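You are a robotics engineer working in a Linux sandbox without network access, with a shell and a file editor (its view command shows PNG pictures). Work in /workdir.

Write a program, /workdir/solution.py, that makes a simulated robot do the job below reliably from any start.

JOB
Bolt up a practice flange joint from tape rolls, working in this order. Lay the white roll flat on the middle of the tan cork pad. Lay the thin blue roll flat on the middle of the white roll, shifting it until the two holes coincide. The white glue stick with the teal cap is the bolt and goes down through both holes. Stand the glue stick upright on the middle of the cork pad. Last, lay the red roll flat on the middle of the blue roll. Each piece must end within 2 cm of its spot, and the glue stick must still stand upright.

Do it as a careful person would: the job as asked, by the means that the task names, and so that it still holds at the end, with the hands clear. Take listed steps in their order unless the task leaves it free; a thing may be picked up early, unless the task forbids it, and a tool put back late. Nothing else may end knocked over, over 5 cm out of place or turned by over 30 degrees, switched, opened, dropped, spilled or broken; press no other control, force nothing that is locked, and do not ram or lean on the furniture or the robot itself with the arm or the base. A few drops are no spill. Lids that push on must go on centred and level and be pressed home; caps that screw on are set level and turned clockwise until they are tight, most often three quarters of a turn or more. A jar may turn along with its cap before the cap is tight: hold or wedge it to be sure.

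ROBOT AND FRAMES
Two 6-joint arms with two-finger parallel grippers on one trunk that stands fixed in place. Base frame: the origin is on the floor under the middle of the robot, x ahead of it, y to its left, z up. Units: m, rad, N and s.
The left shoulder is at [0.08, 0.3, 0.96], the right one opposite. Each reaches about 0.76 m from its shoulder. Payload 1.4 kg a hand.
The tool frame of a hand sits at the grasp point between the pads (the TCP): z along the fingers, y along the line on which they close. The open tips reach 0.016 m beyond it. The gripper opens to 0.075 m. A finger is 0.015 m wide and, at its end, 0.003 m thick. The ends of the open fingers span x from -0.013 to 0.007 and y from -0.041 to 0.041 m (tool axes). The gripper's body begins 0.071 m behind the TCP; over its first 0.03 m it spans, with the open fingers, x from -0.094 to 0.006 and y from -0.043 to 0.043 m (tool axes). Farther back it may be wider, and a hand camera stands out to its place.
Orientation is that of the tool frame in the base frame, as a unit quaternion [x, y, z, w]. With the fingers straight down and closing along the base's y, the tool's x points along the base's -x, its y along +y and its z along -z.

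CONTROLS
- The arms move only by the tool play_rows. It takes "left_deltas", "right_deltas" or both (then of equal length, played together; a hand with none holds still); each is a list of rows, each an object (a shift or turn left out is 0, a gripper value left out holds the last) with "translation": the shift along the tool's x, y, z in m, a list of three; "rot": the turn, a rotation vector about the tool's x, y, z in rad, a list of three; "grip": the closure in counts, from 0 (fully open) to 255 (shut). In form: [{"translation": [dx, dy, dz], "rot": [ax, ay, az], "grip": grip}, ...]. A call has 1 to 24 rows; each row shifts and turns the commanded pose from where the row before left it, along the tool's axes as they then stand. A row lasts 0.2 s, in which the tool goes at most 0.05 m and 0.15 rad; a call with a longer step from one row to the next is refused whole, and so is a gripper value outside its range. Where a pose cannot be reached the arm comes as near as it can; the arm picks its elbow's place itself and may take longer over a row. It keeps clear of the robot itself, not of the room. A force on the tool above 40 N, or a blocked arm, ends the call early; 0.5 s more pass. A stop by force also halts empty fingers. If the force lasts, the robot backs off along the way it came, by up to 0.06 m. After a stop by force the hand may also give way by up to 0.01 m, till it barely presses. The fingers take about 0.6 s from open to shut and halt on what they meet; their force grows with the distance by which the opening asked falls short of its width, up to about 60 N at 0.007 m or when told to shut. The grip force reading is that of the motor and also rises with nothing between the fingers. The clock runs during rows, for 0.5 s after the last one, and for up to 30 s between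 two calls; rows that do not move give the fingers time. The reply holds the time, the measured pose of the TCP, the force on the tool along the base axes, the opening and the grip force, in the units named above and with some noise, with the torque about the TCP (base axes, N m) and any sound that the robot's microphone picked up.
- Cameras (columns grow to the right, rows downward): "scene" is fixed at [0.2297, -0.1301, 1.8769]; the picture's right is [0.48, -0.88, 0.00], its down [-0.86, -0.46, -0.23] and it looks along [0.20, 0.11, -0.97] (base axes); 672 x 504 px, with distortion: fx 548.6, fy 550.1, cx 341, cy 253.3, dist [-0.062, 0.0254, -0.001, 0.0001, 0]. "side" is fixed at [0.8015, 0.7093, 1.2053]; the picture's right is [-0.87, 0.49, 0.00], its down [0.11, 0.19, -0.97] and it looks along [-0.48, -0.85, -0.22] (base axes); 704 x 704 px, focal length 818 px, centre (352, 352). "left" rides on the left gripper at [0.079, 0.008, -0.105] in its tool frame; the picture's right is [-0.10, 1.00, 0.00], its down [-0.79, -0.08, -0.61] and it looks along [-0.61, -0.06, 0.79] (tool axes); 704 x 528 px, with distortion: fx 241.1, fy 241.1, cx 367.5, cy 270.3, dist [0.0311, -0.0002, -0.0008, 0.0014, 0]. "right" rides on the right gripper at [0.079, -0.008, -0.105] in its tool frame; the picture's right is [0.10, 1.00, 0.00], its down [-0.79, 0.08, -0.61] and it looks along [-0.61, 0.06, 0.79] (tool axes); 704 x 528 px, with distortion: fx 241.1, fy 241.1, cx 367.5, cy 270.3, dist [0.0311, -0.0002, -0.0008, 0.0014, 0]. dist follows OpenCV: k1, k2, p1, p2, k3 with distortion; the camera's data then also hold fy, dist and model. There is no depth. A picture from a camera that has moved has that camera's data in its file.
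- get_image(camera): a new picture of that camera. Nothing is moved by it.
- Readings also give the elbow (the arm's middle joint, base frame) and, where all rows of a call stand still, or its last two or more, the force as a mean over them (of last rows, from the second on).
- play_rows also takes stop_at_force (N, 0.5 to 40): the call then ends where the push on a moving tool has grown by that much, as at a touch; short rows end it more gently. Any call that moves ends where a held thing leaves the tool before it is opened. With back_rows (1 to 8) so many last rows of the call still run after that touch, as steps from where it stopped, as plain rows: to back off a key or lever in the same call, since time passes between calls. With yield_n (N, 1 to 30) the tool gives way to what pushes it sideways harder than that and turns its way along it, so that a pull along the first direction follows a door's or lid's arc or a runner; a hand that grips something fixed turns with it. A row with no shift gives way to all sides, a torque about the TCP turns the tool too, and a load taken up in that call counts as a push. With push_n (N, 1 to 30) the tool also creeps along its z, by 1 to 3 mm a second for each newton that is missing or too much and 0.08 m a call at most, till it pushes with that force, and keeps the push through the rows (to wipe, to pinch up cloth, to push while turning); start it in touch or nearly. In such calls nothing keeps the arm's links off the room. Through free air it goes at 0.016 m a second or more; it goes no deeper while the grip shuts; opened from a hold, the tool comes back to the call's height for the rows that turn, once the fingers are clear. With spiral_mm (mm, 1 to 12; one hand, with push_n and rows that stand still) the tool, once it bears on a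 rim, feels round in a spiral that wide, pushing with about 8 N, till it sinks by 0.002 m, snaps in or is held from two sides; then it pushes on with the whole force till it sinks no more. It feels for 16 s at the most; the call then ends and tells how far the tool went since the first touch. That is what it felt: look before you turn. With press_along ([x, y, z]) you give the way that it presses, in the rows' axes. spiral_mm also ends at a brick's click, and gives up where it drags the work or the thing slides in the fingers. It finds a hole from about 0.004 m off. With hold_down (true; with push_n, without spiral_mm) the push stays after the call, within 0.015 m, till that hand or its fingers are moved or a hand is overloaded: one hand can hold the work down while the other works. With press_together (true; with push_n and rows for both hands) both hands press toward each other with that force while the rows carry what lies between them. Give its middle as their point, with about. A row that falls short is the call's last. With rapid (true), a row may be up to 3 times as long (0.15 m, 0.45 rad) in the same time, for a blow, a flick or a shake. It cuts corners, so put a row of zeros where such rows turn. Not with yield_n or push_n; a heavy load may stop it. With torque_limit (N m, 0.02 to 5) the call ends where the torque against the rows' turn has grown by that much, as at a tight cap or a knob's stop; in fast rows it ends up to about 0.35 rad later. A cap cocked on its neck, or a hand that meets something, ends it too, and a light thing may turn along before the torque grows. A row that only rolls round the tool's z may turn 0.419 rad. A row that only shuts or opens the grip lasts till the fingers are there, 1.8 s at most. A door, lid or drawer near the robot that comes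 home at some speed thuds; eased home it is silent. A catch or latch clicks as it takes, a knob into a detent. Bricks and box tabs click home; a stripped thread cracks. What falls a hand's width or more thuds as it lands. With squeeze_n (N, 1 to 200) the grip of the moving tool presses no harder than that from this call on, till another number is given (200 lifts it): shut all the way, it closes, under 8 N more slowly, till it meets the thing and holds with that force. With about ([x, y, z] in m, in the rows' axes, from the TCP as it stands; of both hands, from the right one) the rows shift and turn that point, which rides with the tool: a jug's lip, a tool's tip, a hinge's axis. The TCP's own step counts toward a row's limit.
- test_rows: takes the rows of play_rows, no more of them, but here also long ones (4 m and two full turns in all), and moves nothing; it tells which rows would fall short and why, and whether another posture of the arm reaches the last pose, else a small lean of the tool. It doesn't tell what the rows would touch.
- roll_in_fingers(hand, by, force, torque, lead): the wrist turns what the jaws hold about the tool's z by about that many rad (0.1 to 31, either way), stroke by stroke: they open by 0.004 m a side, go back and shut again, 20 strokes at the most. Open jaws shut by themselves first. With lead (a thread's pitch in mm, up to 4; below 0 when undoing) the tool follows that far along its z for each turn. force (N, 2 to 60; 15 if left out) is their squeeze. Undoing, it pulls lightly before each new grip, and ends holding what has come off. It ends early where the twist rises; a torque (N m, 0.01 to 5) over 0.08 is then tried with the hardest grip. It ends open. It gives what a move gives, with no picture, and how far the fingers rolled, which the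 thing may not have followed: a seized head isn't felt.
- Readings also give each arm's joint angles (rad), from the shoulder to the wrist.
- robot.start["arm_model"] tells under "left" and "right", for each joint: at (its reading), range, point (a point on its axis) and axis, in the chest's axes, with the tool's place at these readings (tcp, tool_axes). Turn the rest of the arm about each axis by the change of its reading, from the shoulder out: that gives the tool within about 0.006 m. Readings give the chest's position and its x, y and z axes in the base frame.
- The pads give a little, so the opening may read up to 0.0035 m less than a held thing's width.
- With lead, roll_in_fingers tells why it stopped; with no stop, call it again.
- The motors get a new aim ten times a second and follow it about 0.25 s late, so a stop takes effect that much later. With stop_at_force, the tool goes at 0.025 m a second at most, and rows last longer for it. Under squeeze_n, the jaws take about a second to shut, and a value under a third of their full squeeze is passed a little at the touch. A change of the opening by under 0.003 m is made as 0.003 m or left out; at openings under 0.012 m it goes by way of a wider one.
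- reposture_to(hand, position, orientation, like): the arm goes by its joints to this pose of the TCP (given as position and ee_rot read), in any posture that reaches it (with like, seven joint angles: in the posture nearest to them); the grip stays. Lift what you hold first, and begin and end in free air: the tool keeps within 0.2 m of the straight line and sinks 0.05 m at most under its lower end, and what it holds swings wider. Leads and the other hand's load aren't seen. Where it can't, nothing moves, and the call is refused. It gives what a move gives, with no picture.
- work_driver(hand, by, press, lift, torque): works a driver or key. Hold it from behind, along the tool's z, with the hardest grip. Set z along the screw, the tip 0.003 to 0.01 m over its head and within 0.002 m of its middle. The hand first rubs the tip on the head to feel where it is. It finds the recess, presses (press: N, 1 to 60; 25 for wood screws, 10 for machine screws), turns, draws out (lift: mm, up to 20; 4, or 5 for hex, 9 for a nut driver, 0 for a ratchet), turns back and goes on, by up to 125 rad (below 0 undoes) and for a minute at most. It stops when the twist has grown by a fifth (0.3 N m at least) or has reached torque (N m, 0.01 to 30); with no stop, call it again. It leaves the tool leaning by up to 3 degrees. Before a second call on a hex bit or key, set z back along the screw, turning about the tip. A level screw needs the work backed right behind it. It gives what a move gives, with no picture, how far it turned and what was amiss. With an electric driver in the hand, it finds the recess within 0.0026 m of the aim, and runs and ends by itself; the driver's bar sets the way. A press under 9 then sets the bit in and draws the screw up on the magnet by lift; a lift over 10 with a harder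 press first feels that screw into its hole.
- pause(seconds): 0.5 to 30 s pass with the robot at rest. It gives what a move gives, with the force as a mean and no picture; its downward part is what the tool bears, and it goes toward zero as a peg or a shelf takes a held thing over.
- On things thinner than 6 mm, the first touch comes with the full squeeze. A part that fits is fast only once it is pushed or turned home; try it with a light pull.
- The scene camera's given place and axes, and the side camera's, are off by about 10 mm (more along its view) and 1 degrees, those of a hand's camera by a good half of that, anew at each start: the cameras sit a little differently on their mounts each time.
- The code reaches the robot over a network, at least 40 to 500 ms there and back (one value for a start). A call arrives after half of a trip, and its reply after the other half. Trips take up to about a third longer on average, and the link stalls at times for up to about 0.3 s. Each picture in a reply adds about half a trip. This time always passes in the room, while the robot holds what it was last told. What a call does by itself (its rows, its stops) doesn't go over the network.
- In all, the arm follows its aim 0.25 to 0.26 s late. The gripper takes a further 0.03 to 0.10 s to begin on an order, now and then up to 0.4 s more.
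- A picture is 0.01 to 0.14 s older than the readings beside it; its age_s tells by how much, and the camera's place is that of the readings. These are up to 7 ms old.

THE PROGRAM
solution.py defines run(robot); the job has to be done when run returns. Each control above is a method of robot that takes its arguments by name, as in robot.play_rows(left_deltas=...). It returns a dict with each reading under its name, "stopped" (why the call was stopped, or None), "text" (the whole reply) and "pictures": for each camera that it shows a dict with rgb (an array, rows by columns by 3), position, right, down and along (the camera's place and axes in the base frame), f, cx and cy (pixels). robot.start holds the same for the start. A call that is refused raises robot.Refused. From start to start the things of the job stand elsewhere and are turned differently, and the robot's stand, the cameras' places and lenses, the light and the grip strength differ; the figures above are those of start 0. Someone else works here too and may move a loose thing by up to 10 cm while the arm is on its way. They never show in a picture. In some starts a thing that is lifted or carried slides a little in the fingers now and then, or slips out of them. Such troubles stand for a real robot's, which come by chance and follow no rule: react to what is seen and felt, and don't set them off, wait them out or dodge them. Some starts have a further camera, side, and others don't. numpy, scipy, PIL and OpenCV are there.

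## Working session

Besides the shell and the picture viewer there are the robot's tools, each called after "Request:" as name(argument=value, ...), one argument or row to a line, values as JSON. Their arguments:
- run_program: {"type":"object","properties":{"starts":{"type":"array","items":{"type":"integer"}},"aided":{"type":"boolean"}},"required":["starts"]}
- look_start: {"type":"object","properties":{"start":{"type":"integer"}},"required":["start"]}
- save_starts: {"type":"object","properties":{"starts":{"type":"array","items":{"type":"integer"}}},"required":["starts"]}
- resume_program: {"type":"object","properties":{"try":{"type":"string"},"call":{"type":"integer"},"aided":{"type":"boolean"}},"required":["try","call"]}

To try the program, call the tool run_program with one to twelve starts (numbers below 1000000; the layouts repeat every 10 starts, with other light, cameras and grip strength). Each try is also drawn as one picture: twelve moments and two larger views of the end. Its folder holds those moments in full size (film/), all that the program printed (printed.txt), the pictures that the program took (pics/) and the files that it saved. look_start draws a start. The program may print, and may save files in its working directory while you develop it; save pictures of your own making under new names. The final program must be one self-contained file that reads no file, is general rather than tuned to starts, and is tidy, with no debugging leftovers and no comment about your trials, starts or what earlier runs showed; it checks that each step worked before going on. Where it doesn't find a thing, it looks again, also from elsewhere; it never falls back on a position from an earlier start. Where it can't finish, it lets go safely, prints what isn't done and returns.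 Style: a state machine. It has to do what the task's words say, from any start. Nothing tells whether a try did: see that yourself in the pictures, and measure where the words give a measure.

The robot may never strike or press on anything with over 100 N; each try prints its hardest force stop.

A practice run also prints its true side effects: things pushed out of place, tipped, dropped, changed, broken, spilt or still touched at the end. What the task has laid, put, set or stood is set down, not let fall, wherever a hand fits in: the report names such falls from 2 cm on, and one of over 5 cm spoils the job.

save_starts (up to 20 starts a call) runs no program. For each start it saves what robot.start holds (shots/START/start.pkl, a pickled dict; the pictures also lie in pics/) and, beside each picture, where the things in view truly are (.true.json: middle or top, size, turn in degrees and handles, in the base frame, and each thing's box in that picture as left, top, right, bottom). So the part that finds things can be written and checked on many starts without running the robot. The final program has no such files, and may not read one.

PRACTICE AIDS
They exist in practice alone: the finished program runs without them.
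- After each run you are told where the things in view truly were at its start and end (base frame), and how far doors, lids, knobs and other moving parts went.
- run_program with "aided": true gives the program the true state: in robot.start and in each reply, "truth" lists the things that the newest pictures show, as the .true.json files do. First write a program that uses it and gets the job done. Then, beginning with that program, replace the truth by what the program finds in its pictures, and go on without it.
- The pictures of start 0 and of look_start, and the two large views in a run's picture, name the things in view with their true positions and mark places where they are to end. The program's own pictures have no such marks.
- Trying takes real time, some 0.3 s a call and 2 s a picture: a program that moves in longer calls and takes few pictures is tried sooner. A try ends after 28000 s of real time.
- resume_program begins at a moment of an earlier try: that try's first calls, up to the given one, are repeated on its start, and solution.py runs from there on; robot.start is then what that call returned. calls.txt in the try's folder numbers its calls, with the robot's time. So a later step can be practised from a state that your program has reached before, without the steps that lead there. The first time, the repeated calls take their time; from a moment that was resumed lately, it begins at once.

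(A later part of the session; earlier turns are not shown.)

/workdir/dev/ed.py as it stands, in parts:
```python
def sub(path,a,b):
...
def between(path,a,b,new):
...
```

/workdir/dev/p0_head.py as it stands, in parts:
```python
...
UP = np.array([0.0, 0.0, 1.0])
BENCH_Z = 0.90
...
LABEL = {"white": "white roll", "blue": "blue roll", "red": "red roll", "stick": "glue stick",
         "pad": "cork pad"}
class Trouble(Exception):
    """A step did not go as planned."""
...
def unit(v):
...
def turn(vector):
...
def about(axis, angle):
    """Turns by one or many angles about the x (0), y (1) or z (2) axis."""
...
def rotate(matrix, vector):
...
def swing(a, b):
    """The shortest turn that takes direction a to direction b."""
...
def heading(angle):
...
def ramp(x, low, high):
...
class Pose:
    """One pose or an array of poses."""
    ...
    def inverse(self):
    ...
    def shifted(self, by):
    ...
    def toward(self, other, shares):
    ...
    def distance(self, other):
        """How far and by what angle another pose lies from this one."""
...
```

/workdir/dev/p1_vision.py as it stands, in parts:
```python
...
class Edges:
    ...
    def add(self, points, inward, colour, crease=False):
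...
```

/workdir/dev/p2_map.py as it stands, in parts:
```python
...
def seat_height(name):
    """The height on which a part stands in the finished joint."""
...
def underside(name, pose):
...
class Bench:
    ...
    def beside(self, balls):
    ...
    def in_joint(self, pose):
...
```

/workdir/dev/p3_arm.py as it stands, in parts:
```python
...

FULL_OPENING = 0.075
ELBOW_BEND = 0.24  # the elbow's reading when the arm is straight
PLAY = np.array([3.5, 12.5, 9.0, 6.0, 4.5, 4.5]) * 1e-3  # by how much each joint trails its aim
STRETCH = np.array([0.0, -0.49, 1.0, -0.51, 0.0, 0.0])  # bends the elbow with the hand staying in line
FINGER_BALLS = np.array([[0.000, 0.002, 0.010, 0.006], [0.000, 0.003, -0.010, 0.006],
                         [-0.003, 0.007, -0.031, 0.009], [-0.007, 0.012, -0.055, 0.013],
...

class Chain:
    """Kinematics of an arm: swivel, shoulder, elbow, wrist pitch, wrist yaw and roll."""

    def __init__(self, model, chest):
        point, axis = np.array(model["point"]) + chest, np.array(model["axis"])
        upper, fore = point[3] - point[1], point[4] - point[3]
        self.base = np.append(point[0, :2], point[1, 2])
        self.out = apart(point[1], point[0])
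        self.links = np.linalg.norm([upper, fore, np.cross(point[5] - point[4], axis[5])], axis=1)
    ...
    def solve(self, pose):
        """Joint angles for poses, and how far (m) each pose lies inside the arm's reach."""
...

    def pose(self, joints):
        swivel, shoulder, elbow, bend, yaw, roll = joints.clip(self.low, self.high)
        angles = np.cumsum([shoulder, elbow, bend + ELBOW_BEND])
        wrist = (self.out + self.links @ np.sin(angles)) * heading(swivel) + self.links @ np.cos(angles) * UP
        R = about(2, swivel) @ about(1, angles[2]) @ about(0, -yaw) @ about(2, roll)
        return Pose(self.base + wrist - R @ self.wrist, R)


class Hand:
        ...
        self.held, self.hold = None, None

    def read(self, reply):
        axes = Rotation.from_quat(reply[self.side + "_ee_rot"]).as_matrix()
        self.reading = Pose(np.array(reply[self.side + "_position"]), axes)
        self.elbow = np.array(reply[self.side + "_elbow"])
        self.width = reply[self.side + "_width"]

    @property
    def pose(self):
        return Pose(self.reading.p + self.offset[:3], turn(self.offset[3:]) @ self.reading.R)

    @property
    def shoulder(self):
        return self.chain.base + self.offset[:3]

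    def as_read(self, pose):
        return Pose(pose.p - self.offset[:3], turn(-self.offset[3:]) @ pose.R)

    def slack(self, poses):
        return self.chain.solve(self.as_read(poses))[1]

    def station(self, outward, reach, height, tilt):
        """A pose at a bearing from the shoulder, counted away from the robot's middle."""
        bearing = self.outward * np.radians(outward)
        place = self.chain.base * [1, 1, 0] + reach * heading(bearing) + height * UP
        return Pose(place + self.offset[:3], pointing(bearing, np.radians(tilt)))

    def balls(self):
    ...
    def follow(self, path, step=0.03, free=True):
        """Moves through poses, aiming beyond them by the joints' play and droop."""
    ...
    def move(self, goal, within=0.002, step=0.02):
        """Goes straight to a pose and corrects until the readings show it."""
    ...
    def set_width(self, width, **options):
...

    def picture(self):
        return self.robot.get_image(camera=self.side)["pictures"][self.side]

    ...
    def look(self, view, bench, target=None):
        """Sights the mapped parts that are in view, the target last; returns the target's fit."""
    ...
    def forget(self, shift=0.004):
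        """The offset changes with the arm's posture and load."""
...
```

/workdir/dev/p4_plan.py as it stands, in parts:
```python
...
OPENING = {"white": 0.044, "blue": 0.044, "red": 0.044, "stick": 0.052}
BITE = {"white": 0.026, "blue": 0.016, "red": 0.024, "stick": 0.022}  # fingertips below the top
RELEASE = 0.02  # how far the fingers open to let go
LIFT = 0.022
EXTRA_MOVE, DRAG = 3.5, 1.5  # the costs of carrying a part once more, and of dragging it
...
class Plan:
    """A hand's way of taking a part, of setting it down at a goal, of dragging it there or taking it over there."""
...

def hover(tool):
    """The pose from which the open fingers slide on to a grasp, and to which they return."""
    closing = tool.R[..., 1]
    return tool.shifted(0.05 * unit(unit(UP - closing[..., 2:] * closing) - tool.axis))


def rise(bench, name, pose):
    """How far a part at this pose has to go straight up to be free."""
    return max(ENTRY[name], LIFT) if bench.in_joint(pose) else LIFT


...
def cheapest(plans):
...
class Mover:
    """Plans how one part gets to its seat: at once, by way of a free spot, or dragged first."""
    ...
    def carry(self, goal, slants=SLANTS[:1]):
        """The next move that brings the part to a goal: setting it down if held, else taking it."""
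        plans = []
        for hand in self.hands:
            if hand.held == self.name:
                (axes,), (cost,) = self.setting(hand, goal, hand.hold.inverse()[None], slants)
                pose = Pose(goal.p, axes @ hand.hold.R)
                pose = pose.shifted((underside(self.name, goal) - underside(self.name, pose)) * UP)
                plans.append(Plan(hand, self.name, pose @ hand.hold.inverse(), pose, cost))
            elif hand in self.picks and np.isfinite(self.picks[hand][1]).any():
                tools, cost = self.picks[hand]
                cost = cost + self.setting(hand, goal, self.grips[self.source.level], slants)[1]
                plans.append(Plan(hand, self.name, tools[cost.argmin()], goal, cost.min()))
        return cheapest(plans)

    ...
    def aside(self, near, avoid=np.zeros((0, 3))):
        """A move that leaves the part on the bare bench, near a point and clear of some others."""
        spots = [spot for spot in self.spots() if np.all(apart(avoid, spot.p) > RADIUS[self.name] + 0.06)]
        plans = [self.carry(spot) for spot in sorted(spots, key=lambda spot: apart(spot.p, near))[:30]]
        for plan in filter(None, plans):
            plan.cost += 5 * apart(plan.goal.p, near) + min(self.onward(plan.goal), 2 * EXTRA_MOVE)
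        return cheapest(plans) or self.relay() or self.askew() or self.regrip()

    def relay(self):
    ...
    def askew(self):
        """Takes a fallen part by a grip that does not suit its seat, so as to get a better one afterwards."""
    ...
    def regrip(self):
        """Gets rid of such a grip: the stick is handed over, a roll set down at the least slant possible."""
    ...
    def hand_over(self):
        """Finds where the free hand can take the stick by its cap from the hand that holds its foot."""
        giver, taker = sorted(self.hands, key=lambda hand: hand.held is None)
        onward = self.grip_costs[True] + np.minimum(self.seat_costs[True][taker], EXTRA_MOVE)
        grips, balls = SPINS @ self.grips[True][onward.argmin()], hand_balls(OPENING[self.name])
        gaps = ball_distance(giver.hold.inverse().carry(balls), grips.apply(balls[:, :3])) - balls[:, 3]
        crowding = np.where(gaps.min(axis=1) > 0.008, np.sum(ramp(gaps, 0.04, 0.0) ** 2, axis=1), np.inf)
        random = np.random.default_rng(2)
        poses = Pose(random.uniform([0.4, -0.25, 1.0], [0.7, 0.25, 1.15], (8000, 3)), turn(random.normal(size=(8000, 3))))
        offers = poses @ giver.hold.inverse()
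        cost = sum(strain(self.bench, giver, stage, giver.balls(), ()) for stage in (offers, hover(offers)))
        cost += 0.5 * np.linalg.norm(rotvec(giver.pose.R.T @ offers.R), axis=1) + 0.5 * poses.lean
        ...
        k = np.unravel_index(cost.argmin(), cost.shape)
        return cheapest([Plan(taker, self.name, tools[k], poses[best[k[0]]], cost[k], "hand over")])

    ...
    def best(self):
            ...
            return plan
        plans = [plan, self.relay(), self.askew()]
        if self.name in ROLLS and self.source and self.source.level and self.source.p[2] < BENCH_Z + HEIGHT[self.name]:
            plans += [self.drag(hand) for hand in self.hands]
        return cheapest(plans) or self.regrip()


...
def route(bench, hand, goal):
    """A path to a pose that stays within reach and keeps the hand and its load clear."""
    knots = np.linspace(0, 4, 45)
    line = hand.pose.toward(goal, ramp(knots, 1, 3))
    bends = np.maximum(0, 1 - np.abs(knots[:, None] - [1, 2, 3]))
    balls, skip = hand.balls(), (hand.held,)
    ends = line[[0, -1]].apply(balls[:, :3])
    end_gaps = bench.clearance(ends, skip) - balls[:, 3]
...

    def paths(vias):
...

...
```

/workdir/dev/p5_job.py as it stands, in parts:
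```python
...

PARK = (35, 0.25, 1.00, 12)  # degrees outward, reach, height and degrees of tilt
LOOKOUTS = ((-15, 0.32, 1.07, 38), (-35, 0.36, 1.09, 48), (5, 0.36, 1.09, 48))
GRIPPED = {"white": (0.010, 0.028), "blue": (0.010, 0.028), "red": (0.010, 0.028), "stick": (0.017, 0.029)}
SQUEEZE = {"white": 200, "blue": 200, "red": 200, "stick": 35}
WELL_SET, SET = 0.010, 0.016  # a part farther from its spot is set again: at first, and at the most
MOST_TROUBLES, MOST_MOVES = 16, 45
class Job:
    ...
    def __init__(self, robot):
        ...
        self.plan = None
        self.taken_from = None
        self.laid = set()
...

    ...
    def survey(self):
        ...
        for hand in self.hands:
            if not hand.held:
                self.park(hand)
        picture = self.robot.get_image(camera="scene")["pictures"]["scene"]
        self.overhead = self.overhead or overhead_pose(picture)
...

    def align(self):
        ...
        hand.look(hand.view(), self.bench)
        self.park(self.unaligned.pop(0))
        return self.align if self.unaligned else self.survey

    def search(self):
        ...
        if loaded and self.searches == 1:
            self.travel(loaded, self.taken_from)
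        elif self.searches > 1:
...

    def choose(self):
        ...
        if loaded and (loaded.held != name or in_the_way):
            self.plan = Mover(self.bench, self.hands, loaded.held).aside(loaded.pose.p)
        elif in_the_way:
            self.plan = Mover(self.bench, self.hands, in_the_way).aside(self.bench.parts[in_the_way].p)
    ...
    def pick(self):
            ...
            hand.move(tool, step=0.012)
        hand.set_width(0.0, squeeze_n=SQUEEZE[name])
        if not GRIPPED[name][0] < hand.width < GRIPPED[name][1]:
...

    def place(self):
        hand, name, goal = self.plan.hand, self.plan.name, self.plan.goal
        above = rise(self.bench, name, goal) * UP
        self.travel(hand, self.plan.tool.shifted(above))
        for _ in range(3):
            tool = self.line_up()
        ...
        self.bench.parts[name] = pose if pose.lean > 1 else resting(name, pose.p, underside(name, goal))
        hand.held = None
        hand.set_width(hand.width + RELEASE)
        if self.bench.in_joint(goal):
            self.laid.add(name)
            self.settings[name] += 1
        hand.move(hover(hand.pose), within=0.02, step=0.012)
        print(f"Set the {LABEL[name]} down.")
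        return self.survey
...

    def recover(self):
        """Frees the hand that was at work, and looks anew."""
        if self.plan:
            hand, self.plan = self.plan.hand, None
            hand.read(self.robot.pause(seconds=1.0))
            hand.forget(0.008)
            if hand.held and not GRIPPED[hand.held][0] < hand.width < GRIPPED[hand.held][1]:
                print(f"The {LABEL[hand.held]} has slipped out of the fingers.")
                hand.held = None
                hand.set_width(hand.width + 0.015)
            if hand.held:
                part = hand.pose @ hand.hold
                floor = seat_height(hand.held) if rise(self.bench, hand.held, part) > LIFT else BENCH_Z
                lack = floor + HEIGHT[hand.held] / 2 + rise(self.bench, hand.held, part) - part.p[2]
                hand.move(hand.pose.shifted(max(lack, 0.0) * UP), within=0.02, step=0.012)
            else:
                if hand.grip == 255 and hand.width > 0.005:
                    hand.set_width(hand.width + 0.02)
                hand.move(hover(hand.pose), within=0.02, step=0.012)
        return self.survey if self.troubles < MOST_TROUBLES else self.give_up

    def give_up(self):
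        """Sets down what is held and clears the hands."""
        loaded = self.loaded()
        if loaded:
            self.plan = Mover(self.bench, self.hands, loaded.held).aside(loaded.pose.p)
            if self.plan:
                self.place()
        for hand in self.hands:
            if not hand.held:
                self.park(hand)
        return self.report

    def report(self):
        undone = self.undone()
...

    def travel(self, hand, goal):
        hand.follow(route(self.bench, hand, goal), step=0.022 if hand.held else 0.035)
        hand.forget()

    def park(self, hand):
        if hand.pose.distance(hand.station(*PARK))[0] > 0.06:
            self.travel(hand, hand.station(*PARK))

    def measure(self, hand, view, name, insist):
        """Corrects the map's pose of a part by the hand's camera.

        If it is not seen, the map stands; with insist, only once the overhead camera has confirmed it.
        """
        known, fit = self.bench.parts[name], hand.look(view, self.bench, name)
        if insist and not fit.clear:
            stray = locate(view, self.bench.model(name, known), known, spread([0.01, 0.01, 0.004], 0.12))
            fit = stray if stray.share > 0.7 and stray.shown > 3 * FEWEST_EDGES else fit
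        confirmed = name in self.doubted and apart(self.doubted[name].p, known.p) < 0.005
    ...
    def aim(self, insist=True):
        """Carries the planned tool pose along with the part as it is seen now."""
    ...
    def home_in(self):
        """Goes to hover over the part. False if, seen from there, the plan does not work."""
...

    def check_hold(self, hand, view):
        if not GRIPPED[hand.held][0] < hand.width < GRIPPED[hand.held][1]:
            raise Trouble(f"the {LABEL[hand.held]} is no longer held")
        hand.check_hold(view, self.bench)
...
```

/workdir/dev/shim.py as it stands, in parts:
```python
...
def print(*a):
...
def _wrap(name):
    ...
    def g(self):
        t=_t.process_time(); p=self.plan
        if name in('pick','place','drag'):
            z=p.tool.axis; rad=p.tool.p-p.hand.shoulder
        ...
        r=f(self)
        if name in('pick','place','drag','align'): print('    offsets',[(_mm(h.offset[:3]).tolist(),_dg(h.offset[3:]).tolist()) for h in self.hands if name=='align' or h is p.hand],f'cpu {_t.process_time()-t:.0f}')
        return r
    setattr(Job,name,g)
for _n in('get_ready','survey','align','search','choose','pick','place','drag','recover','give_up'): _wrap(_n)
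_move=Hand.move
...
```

```bash
cd /workdir/dev; export OMP_NUM_THREADS=1; python3 - <<'E'
from ed import *
sub('p4_plan.py','''        return cheapest(plans) or self.relay() or self.askew() or self.regrip()
''','''        return cheapest(plans) or self.relay() or self.askew()
''')
sub('p4_plan.py','''        plans = [plan, self.relay(), self.askew()]
''','''        plans = [plan, self.relay(), self.askew()]
        if self.name == "stick":
            plans.append(self.regrip())
''')
sub('p4_plan.py','poses[best[k[0]]], cost[k], "hand over")','poses[best[k[0]]], cost[k] + EXTRA_MOVE, "hand over")')
sub('p4_plan.py','''    line = hand.pose.toward(goal, ramp(knots, 1, 3))
''','''    line = hand.pose.toward(goal, ramp(knots, 1, 3))
    if hand.slack(line).min() < -0.06:
        line = hand.sweep(goal, ramp(knots, 1, 3))
''')
sub('p3_arm.py','''    def pose(self, joints):
        swivel, shoulder, elbow, bend, yaw, roll = joints.clip(self.low, self.high)
        angles = np.cumsum([shoulder, elbow, bend + ELBOW_BEND])
        wrist = (self.out + self.links @ np.sin(angles)) * heading(swivel) + self.links @ np.cos(angles) * UP
        R = about(2, swivel) @ about(1, angles[2]) @ about(0, -yaw) @ about(2, roll)
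        return Pose(self.base + wrist - R @ self.wrist, R)
''','''    def pose(self, joints):
        swivel, shoulder, elbow, bend, yaw, roll = joints.clip(self.low, self.high).T
        angles = np.cumsum([shoulder, elbow, bend + ELBOW_BEND], axis=0)
        wrist = np.stack([self.out + self.links @ np.sin(angles), 0 * swivel, self.links @ np.cos(angles)], axis=-1)
        R = about(2, swivel) @ about(1, angles[2]) @ about(0, -yaw) @ about(2, roll)
        return Pose(self.base + rotate(about(2, swivel), wrist) - R @ self.wrist, R)
''')
sub('p3_arm.py','''    @property
    def pose(self):
        return Pose(self.reading.p + self.offset[:3], turn(self.offset[3:]) @ self.reading.R)
''','''    @property
    def pose(self):
        return self.as_mapped(self.reading)
''')
sub('p3_arm.py','''    def as_read(self, pose):''','''    @property
    def parked(self):
        return self.pose.distance(self.station(*PARK))[0] < 0.06

    def as_mapped(self, pose):
        return Pose(pose.p + self.offset[:3], turn(self.offset[3:]) @ pose.R)

    def as_read(self, pose):''')
sub('p3_arm.py','''    def station(self, outward''','''    def sweep(self, goal, shares):
        """Poses on the way to a goal with all joints turning evenly."""
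        start, end = (self.chain.solve(pose)[0] for pose in (self.reading, self.as_read(goal)))
        return self.as_mapped(self.chain.pose(start + np.outer(shares, end - start)))

    def station(self, outward''')
sub('p5_job.py','''PARK = (35, 0.25, 1.00, 12)  # degrees outward, reach, height and degrees of tilt
LOOKOUTS = ((-15, 0.32, 1.07, 38), (-35, 0.36, 1.09, 48), (5, 0.36, 1.09, 48))
''','')
sub('p3_arm.py','''FINGER_BALLS =''','''PARK = (35, 0.25, 1.00, 12)  # degrees outward, reach, height and degrees of tilt
LOOKOUTS = ((-15, 0.32, 1.07, 38), (-35, 0.36, 1.09, 48), (5, 0.36, 1.09, 48))
FINGER_BALLS =''')
sub('p5_job.py','self.taken_from = None','self.way_back = None  # the plan that puts the held part back')
sub('p5_job.py','''            self.travel(loaded, self.taken_from)''','''            self.travel(loaded, self.lifted(self.way_back))''')
sub('p5_job.py','''            self.plan = Mover(self.bench, self.hands, loaded.held).aside(loaded.pose.p)
        elif in_the_way:''','''            mover = Mover(self.bench, self.hands, loaded.held)
            self.plan = mover.aside(loaded.pose.p) or mover.regrip()
        elif in_the_way:''')
between('p5_job.py','''        for hand in self.hands:
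            if hand is not self.plan.hand:''','    def place(self):','''        self.park_free_hands(self.plan.hand)
        carry = self.place if loaded else self.pick
        return {"carry": carry, "drag": self.drag, "hand over": self.hand_over}[self.plan.means]

    def pick(self):
        hand, name = self.plan.hand, self.plan.name
        if not self.grasp():
            return self.choose
        self.laid.discard(name)
        hand.move(self.lifted(self.way_back), within=0.006, step=0.012)
        self.check_hold(hand, hand.view())
        print(f"Took the {LABEL[name]} with the {hand.side} hand.")
        return self.survey

    def hand_over(self):
        plan, giver = self.plan, self.loaded()
        self.travel(giver, plan.goal @ giver.hold.inverse())
        view = giver.view()
        self.check_hold(giver, view)
        giver.look(view, self.bench)
        self.bench.parts[plan.name] = giver.pose @ giver.hold
        plan.tool = giver.pose @ giver.hold @ plan.goal.inverse() @ plan.tool
        if not self.grasp():
            raise Trouble(f"the {plan.hand.side} hand can't get at the {LABEL[plan.name]}")
        giver.let_go()
        print(f"Handed the {LABEL[plan.name]} over.")
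        return self.survey

''')
sub('p5_job.py','''        above = rise(self.bench, name, goal) * UP
        self.travel(hand, self.plan.tool.shifted(above))
''','''        above = rise(self.bench, name, goal) * UP
        self.travel(hand, self.lifted(self.plan))
''')
sub('p5_job.py','''        hand.held = None
        hand.set_width(hand.width + RELEASE)
        if self.bench.in_joint(goal):
            self.laid.add(name)
            self.settings[name] += 1
        hand.move(hover(hand.pose), within=0.02, step=0.012)
''','''        if self.bench.in_joint(goal):
            self.laid.add(name)
            self.settings[name] += 1
        hand.let_go()
''')
between('p5_job.py','    def recover(self):','    def report(self):','''    def recover(self):
        """Frees the hands that were at work, and looks anew."""
        reply = self.robot.pause(seconds=1.0)
        for hand in self.hands:
            hand.read(reply)
            if hand.held and not hand.grips(hand.held):
                print(f"The {LABEL[hand.held]} has slipped out of the fingers.")
                hand.let_go()
            elif hand.held:
                self.bench.parts.pop(hand.held, None)
                part = hand.pose @ hand.hold
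                up = rise(self.bench, hand.held, part)
                lack = (seat_height(hand.held) if up > LIFT else BENCH_Z) + up - underside(hand.held, part)
                if lack > 0.005:
                    hand.move(hand.pose.shifted(lack * UP), within=0.02, step=0.012)
            elif self.plan and hand is self.plan.hand and not hand.parked:
                hand.let_go()
            hand.forget(0.0 if hand.parked else 0.008)
        self.plan = None
        return self.survey if self.troubles < MOST_TROUBLES else self.give_up

    def give_up(self):
        """Sets down what is held and clears the hands."""
        loaded = self.loaded()
        if loaded:
            self.plan = Mover(self.bench, self.hands, loaded.held).aside(loaded.pose.p) or self.way_back
            self.place()
        self.park_free_hands()
        return self.report

''')
sub('p5_job.py','''        for hand in self.hands:
            if not hand.held:
                self.park(hand)
        picture =''','''        self.park_free_hands()
        picture =''')
sub('p5_job.py','''        self.park(self.unaligned.pop(0))
''','''        self.unaligned.pop(0)
        self.park_free_hands()
''')
sub('p5_job.py','''                if not hand.held:
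                    self.park(hand)
        return self.survey if''','''                self.park_free_hands()
        return self.survey if''')
between('p5_job.py','    def travel(self, hand, goal):','    def measure(self','''    def travel(self, hand, goal):
        bench = self.bench
        for other in self.hands:
            if other is not hand and not other.parked:
                bench = bench.beside(other.pose.carry(other.balls()))
        hand.follow(route(bench, hand, goal), step=0.022 if hand.held else 0.035)
        hand.forget()

    def park_free_hands(self, spared=None):
        for hand in self.hands:
            if not (hand.held or hand.parked or hand is spared):
                self.travel(hand, hand.station(*PARK))

    def lifted(self, plan):
        return plan.tool.shifted(rise(self.bench, plan.name, plan.goal) * UP)

''')
sub('p5_job.py','''    def check_hold(self, hand, view):
        if not GRIPPED[hand.held][0] < hand.width < GRIPPED[hand.held][1]:
''','''    def grasp(self):
        """Shuts the fingers on the part as planned. False if, seen from nearby, the plan does not work."""
        hand, name = self.plan.hand, self.plan.name
        hand.set_width(OPENING[name])
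        if not self.home_in():
            return False
        hand.move(self.aim(), step=0.012)
        tool, pose = self.aim(insist=False), self.bench.parts[name]
        if hand.pose.distance(tool)[0] > 0.003:
            hand.move(tool, step=0.012)
        hand.shut_on(name, pose)
        self.way_back = Plan(hand, name, tool, self.bench.parts.pop(name), 0.0)
        return True

    def check_hold(self, hand, view):
        if not hand.grips(hand.held):
''')
sub('p5_job.py','''GRIPPED = {"white": (0.010, 0.028), "blue": (0.010, 0.028), "red": (0.010, 0.028), "stick": (0.017, 0.029)}
SQUEEZE = {"white": 200, "blue": 200, "red": 200, "stick": 35}
''','')
sub('p5_job.py','hand.set_width(0.0, squeeze_n=SQUEEZE[name])','hand.set_width(0.0, squeeze_n=SQUEEZE[name])')
sub('p3_arm.py','''FULL_OPENING = 0.075
''','''FULL_OPENING = 0.075
RELEASE = 0.02  # how far the fingers open to let go
GRIPPED = {"white": (0.010, 0.028), "blue": (0.010, 0.028), "red": (0.010, 0.028), "stick": (0.017, 0.034)}
SQUEEZE = {"white": 200, "blue": 200, "red": 200, "stick": 35}
''')
sub('p4_plan.py','RELEASE = 0.02  # how far the fingers open to let go\n','')
sub('p3_arm.py','''    def picture(self):''','''    def grips(self, name):
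        return GRIPPED[name][0] < self.width < GRIPPED[name][1]

    def shut_on(self, name, pose):
        self.set_width(0.0, squeeze_n=SQUEEZE[name])
        if not self.grips(name):
            raise Trouble(f"the fingers missed the {LABEL[name]}")
        self.held, self.hold = name, self.pose.inverse() @ pose
        if name == "stick":  # the pads square and centre it
            R = swing(self.hold.axis, unit(self.hold.axis * [1, 0, 1]))
            self.hold = Pose(R @ self.hold.p * [1, 0, 1], R @ self.hold.R)

    def let_go(self):
        """Opens the fingers, unless they are open or shut on nothing, and draws them out."""
        if self.held or self.grip == 255 and self.width > 0.005:
            self.held = None
            self.set_width(self.width + RELEASE)
        self.move(hover(self.pose), within=0.02, step=0.012)

    def picture(self):''')
s=open('p4_plan.py').read(); i=s.index('def hover(tool)'); j=s.index('def rise(')
open('p4_plan.py','w').write(s[:i]+s[j:])
sub('p3_arm.py','class Chain:',s[i:j]+'class Chain:')
sub('shim.py',"if name in('pick','place','drag'):","if name in('pick','place','drag','hand_over'):")
sub('shim.py',"if name in('pick','place','drag','align')","if name in('pick','place','drag','align','hand_over')")
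sub('shim.py',"'drag','recover'","'drag','hand_over','recover'")
E
./build.sh; python3 t_ly2.py | head -4; python3 t_lying.py 3 0 7 9;  python3 t_plan.py 3 8
```

```text
(0, 0.49, 0.15, 172) r cost 7.59 tilt 35 off -47 roll -7 slack 8 goal [ 0.471 -0.044] pad [ 0.4711 -0.044 ] thing gap 0.02
   joints [ 1.0786  1.026   0.3295  1.2095 -0.512  -1.9748] line slack [ 0.0625  0.06    0.0741  0.0142 -0.1251 -0.1925 -0.0852  0.004 ]
(7, 0.56, 0.16, -145) l cost 7.28 tilt 34 off 62 roll -5 slack 5 goal [ 0.561 -0.018] pad [ 0.5613 -0.0182] thing gap 0.06451744
   joints [-0.6262  0.6445  0.9905  1.1283  0.5848  1.9729] line slack [ 0.0624  0.0763  0.1014  0.0563 -0.0786 -0.2117 -0.1032  0.0134]
0 [0.46 0.16] cap -84 True l:s(9,skew0,z-37) pass([ 0.56 -0.09  1.02],lean52,g73/7,t63/52,4.7) putU(0.47,-0.04,1) 5
0 [0.49 0.15] cap 172 True r:s(8,skew0,z42) putU(0.47,-0.04,1) 2
0 [0.46 0.1 ] cap 62 True l:s(9,skew-0,z-20) pass([0.47 0.23 1.02],lean30,g46/-23,t73/-11,5.7) putU(0.47,-0.04,1) 5
7 [0.58 0.09] cap -8 True l:s(8,skew-0,z-39) pass([0.56 0.08 1.09],lean35,g102/20,t70/33,5.2) putU(0.56,-0.02,1) 4
7 [0.53 0.1 ] cap 10 True l:s(8,skew-0,z-37) pass([0.58 0.06 1.04],lean45,g79/3,t66/45,5.2) putU(0.56,-0.02,1) 3
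7 [0.54 0.1 ] cap -74 True l:s(8,skew0,z-37) pass([0.62 0.05 1.04],lean58,g78/38,t66/57,4.9) putU(0.56,-0.02,1) 4
9 [0.6  0.12] cap -119 True l:s(12,skew-30,z-16) pass([0.66 0.11 1.06],lean66,g64/-63,t92/-63,5.6) putU(0.62,-0.02,1) 3
9 [0.56 0.11] cap -66 True l:s(8,skew-0,z-37) pass([ 0.67 -0.06  1.05],lean37,g92/20,t81/35,4.8) putU(0.62,-0.02,1) 3
9 [0.73 0.26] cap -167 False NONE 0
8 9
3 white direct r cost 0.59 tilt 50 off -1 roll 0 slack 161 goal [ 0.644 -0.109] 0.2
3 blue drag l cost 5.27 tilt 46 off -0 roll 0 slack 41 goal [0.579 0.095] 1.9
3 blue direct r cost 2.85 tilt 53 off -1 roll 0 slack 28 goal [ 0.644 -0.109] 0.2
3 stick direct r cost 1.83 tilt 65 off 1 roll 0 slack 118 goal [ 0.644 -0.109] 0.0
3 red drag r cost 10.12 tilt 58 off -25 roll 58 slack 4 goal [ 0.742 -0.269] 0.4
3 red direct r cost 3.95 tilt 62 off 14 roll 0 slack 31 goal [ 0.644 -0.109] 0.7
8 white direct r cost 0.07 tilt 38 off 0 roll 0 slack 107 goal [ 0.543 -0.063] 0.3
8 blue direct r cost 1.61 tilt 50 off 12 roll 0 slack 44 goal [ 0.543 -0.063] 0.3
8 stick direct l cost 1.74 tilt 60 off 2 roll 0 slack 64 goal [ 0.543 -0.063] 0.0
8 red direct r cost 2.18 tilt 56 off 14 roll 0 slack 33 goal [ 0.543 -0.063] 0.2
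```

```bash
cd /workdir/dev; wc -l p*.py; cat build.sh; cat shim.py; ls ../runs | tail -20
```

```text
  157 p0_head.py
  322 p1_vision.py
  309 p2_map.py
  295 p3_arm.py
  305 p4_plan.py
  337 p5_job.py
 1725 total
#!/bin/bash
cd /workdir/dev; cat p[0-9]_*.py > ../solution.py; if [ "$1" != final ]; then cat shim.py $1 >> ../solution.py; fi; python -m pyflakes ../solution.py 2>/dev/null | head; python -c "import ast;ast.parse(open('/workdir/solution.py').read())"


# ---- dev shim
import time as _t, pickle as _pk
np.set_printoptions(precision=4,suppress=True,linewidth=170)
_N=[0]; _P=[]
import builtins as _b
def print(*a):
    t=' '.join(map(str,a)); open('dbg.txt','a').write(t+'\n')
    if t[:1] not in ' [' and not t.startswith(('Took','Set the')) and _P.count(t)<2: _b.print(t[:110])
    _P.append(t)
def _ov(view,items,tag):
    im=np.ascontiguousarray(view.rgb[...,::-1]).clip(0,255).astype(np.uint8)
    im[view.hidden>0]=im[view.hidden>0]*0.75
    for name,pose in items:
        pts,px,n,c,cr=laid_out(view,part_model(name),pose); off,w=find_edges(view,px,n,c,cr,2.5)
        for p,o,ww,s in zip(px,off,w,view.shows(px)):
            if s: cv2.circle(im,tuple(np.rint(p*16).astype(int).tolist()),18,(0,255,0) if (ww>.5 and abs(o)<1.5) else (255,0,255),-1,cv2.LINE_AA,4)
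    _N[0]+=1; cv2.imwrite(f'ov{_N[0]:03d}_{tag}.jpg',im,[1,85]); return _N[0]
def _mm(v): return np.rint(np.asarray(v)*1e3).astype(int)
def _dg(v): return np.degrees(v).round(1)
_look=Hand.look; _hs=Hand.sight; _ch=Hand.check_hold; _SEEN=[]; _DATA=[]
_fs=lambda f:f'{f.share:.2f}/{f.shown} s{f.surprise:.0f}'+('' if f.clear else ' **')
def hs(h,view,model,known):
    f=_hs(h,view,model,known); _SEEN.append((known,f)); return f
def look(h,view,bench,target=None):
    _SEEN.clear(); o=h.offset.copy(); f=_look(h,view,bench,target); view.camera=h.pose@h.mount
    S={[k for k,p in bench.parts.items() if p is kn][0]:ff for kn,ff in _SEEN}
    n=_ov(view,[(k,ff.pose) for k,ff in S.items()],target or 'look')
    print(f'    ov{n}',' | '.join(('T ' if k==target else '')+k+' '+_fs(ff)+(f' {_mm(ff.pose.p-bench.parts[k].p)}' if k==target else '') for k,ff in S.items()),'do',_mm((h.offset-o)[:3]),_dg((h.offset-o)[3:]))
    return f
def ch(h,view,bench):
    e=h.pose@h.hold; f=_ch(h,view,bench); n=_ov(view,[(h.held,f.pose)],'held') if not f.clear or f.surprise>3 else ''
    print(f'    ov{n} held {h.held}',_fs(f),_mm(f.pose.p-e.p),_dg(rotvec(swing(e.axis,f.pose.axis))),'w',h.width); return f
Hand.sight=hs; Hand.look=look; Hand.check_hold=ch
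_mt=Bench.map_things
def mt(self,view):
    n=_ov(view,list(self.parts.items()),'scene'); _mt(self,view)
    print(f'    ov{n} map',{k:_mm(p.p).tolist()+([round(float(np.degrees(p.lean)))] if p.lean>.03 else []) for k,p in self.parts.items()},'miss',{k:round(float(self.miss(k))*1e3,1) for k in STEPS if self.miss(k)<.05})
Bench.map_things=mt
_play=Hand.play; _CALLS=[0]
def _wrap(name):
    f=getattr(Job,name)
    def g(self):
        t=_t.process_time(); p=self.plan
        if name in('pick','place','drag','hand_over'):
            z=p.tool.axis; rad=p.tool.p-p.hand.shoulder
            print(f"[{_CALLS[0]}] {name} {p.name} {p.hand.side} cost {p.cost:.2f} tilt {np.degrees(np.arccos(-z[2])):.0f} off {np.degrees(np.arctan2(z[1],z[0])-np.arctan2(rad[1],rad[0])):.0f} roll {np.degrees(np.arcsin(p.tool.R[2,1])):.0f} slack {p.hand.slack(p.tool)*1e3:.0f} goal {_mm(p.goal.p)}")
        elif name!='choose': print(f'[{_CALLS[0]}] {name}')
        r=f(self)
        if name in('pick','place','drag','align','hand_over'): print('    offsets',[(_mm(h.offset[:3]).tolist(),_dg(h.offset[3:]).tolist()) for h in self.hands if name=='align' or h is p.hand],f'cpu {_t.process_time()-t:.0f}')
        return r
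    setattr(Job,name,g)
for _n in('get_ready','survey','align','search','choose','pick','place','drag','hand_over','recover','give_up'): _wrap(_n)
_move=Hand.move
def move(self,goal,*a,**k):
    c=_CALLS[0]; _move(self,goal,*a,**k)
    if VERBOSE: print(f'      move {_CALLS[0]-c} calls err {_mm(self.pose.p-goal.p)} {_dg(rotvec(self.pose.R@goal.R.T))} w {self.width} droop {_mm(self.droop)}')
Hand.move=move
_td=Job.touch_down
def td(hand,tool):
    c=_CALLS[0]; _td(hand,tool); print(f'      touch {_CALLS[0]-c} calls at {_mm(hand.pose.p-tool.p)} hold {_mm(hand.hold.p)} lean {_dg((hand.pose@hand.hold).lean)}')
Job.touch_down=staticmethod(td)
class _Rob:
    def __init__(s,r): s._r=r; s.start=r.start; s.Refused=r.Refused; s.log=[]
    def __getattr__(s,n):
        def f(**k):
            _CALLS[0]+=1; r=getattr(s._r,n)(**k)
            s.log.append((n,k,{a:({c:{x:y for x,y in p.items() if x!='rgb'} for c,p in b.items()} if a=='pictures' else b) for a,b in r.items()}))
            if r.get('stopped') or 'heard' in r.get('text',''): print(f'    !! call {_CALLS[0]}',r.get('stopped'),[l for l in r['text'].split('\n') if 'heard' in l])
            return r
        return f
VERBOSE=True
_run=run
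def run(robot):
    r=_Rob(robot)
    try: _run(r)
    finally:
        _pk.dump(dict(start={a:({c:{x:y for x,y in p.items() if x!='rgb'} for c,p in b.items()} if a=='pictures' else b) for a,b in robot.start.items()},log=r.log),open('log.pkl','wb'))
        print(' cpu',round(_t.process_time()),'calls',_CALLS[0])
013_start23
013_start27
013_start31
013_start35
013_start39
013_start4
013_start43
013_start47
014_start23
014_start39
014_start47
014_start50
014_start51
014_start52
014_start53
014_start54
014_start55
014_start56
014_start57
014_start58
```

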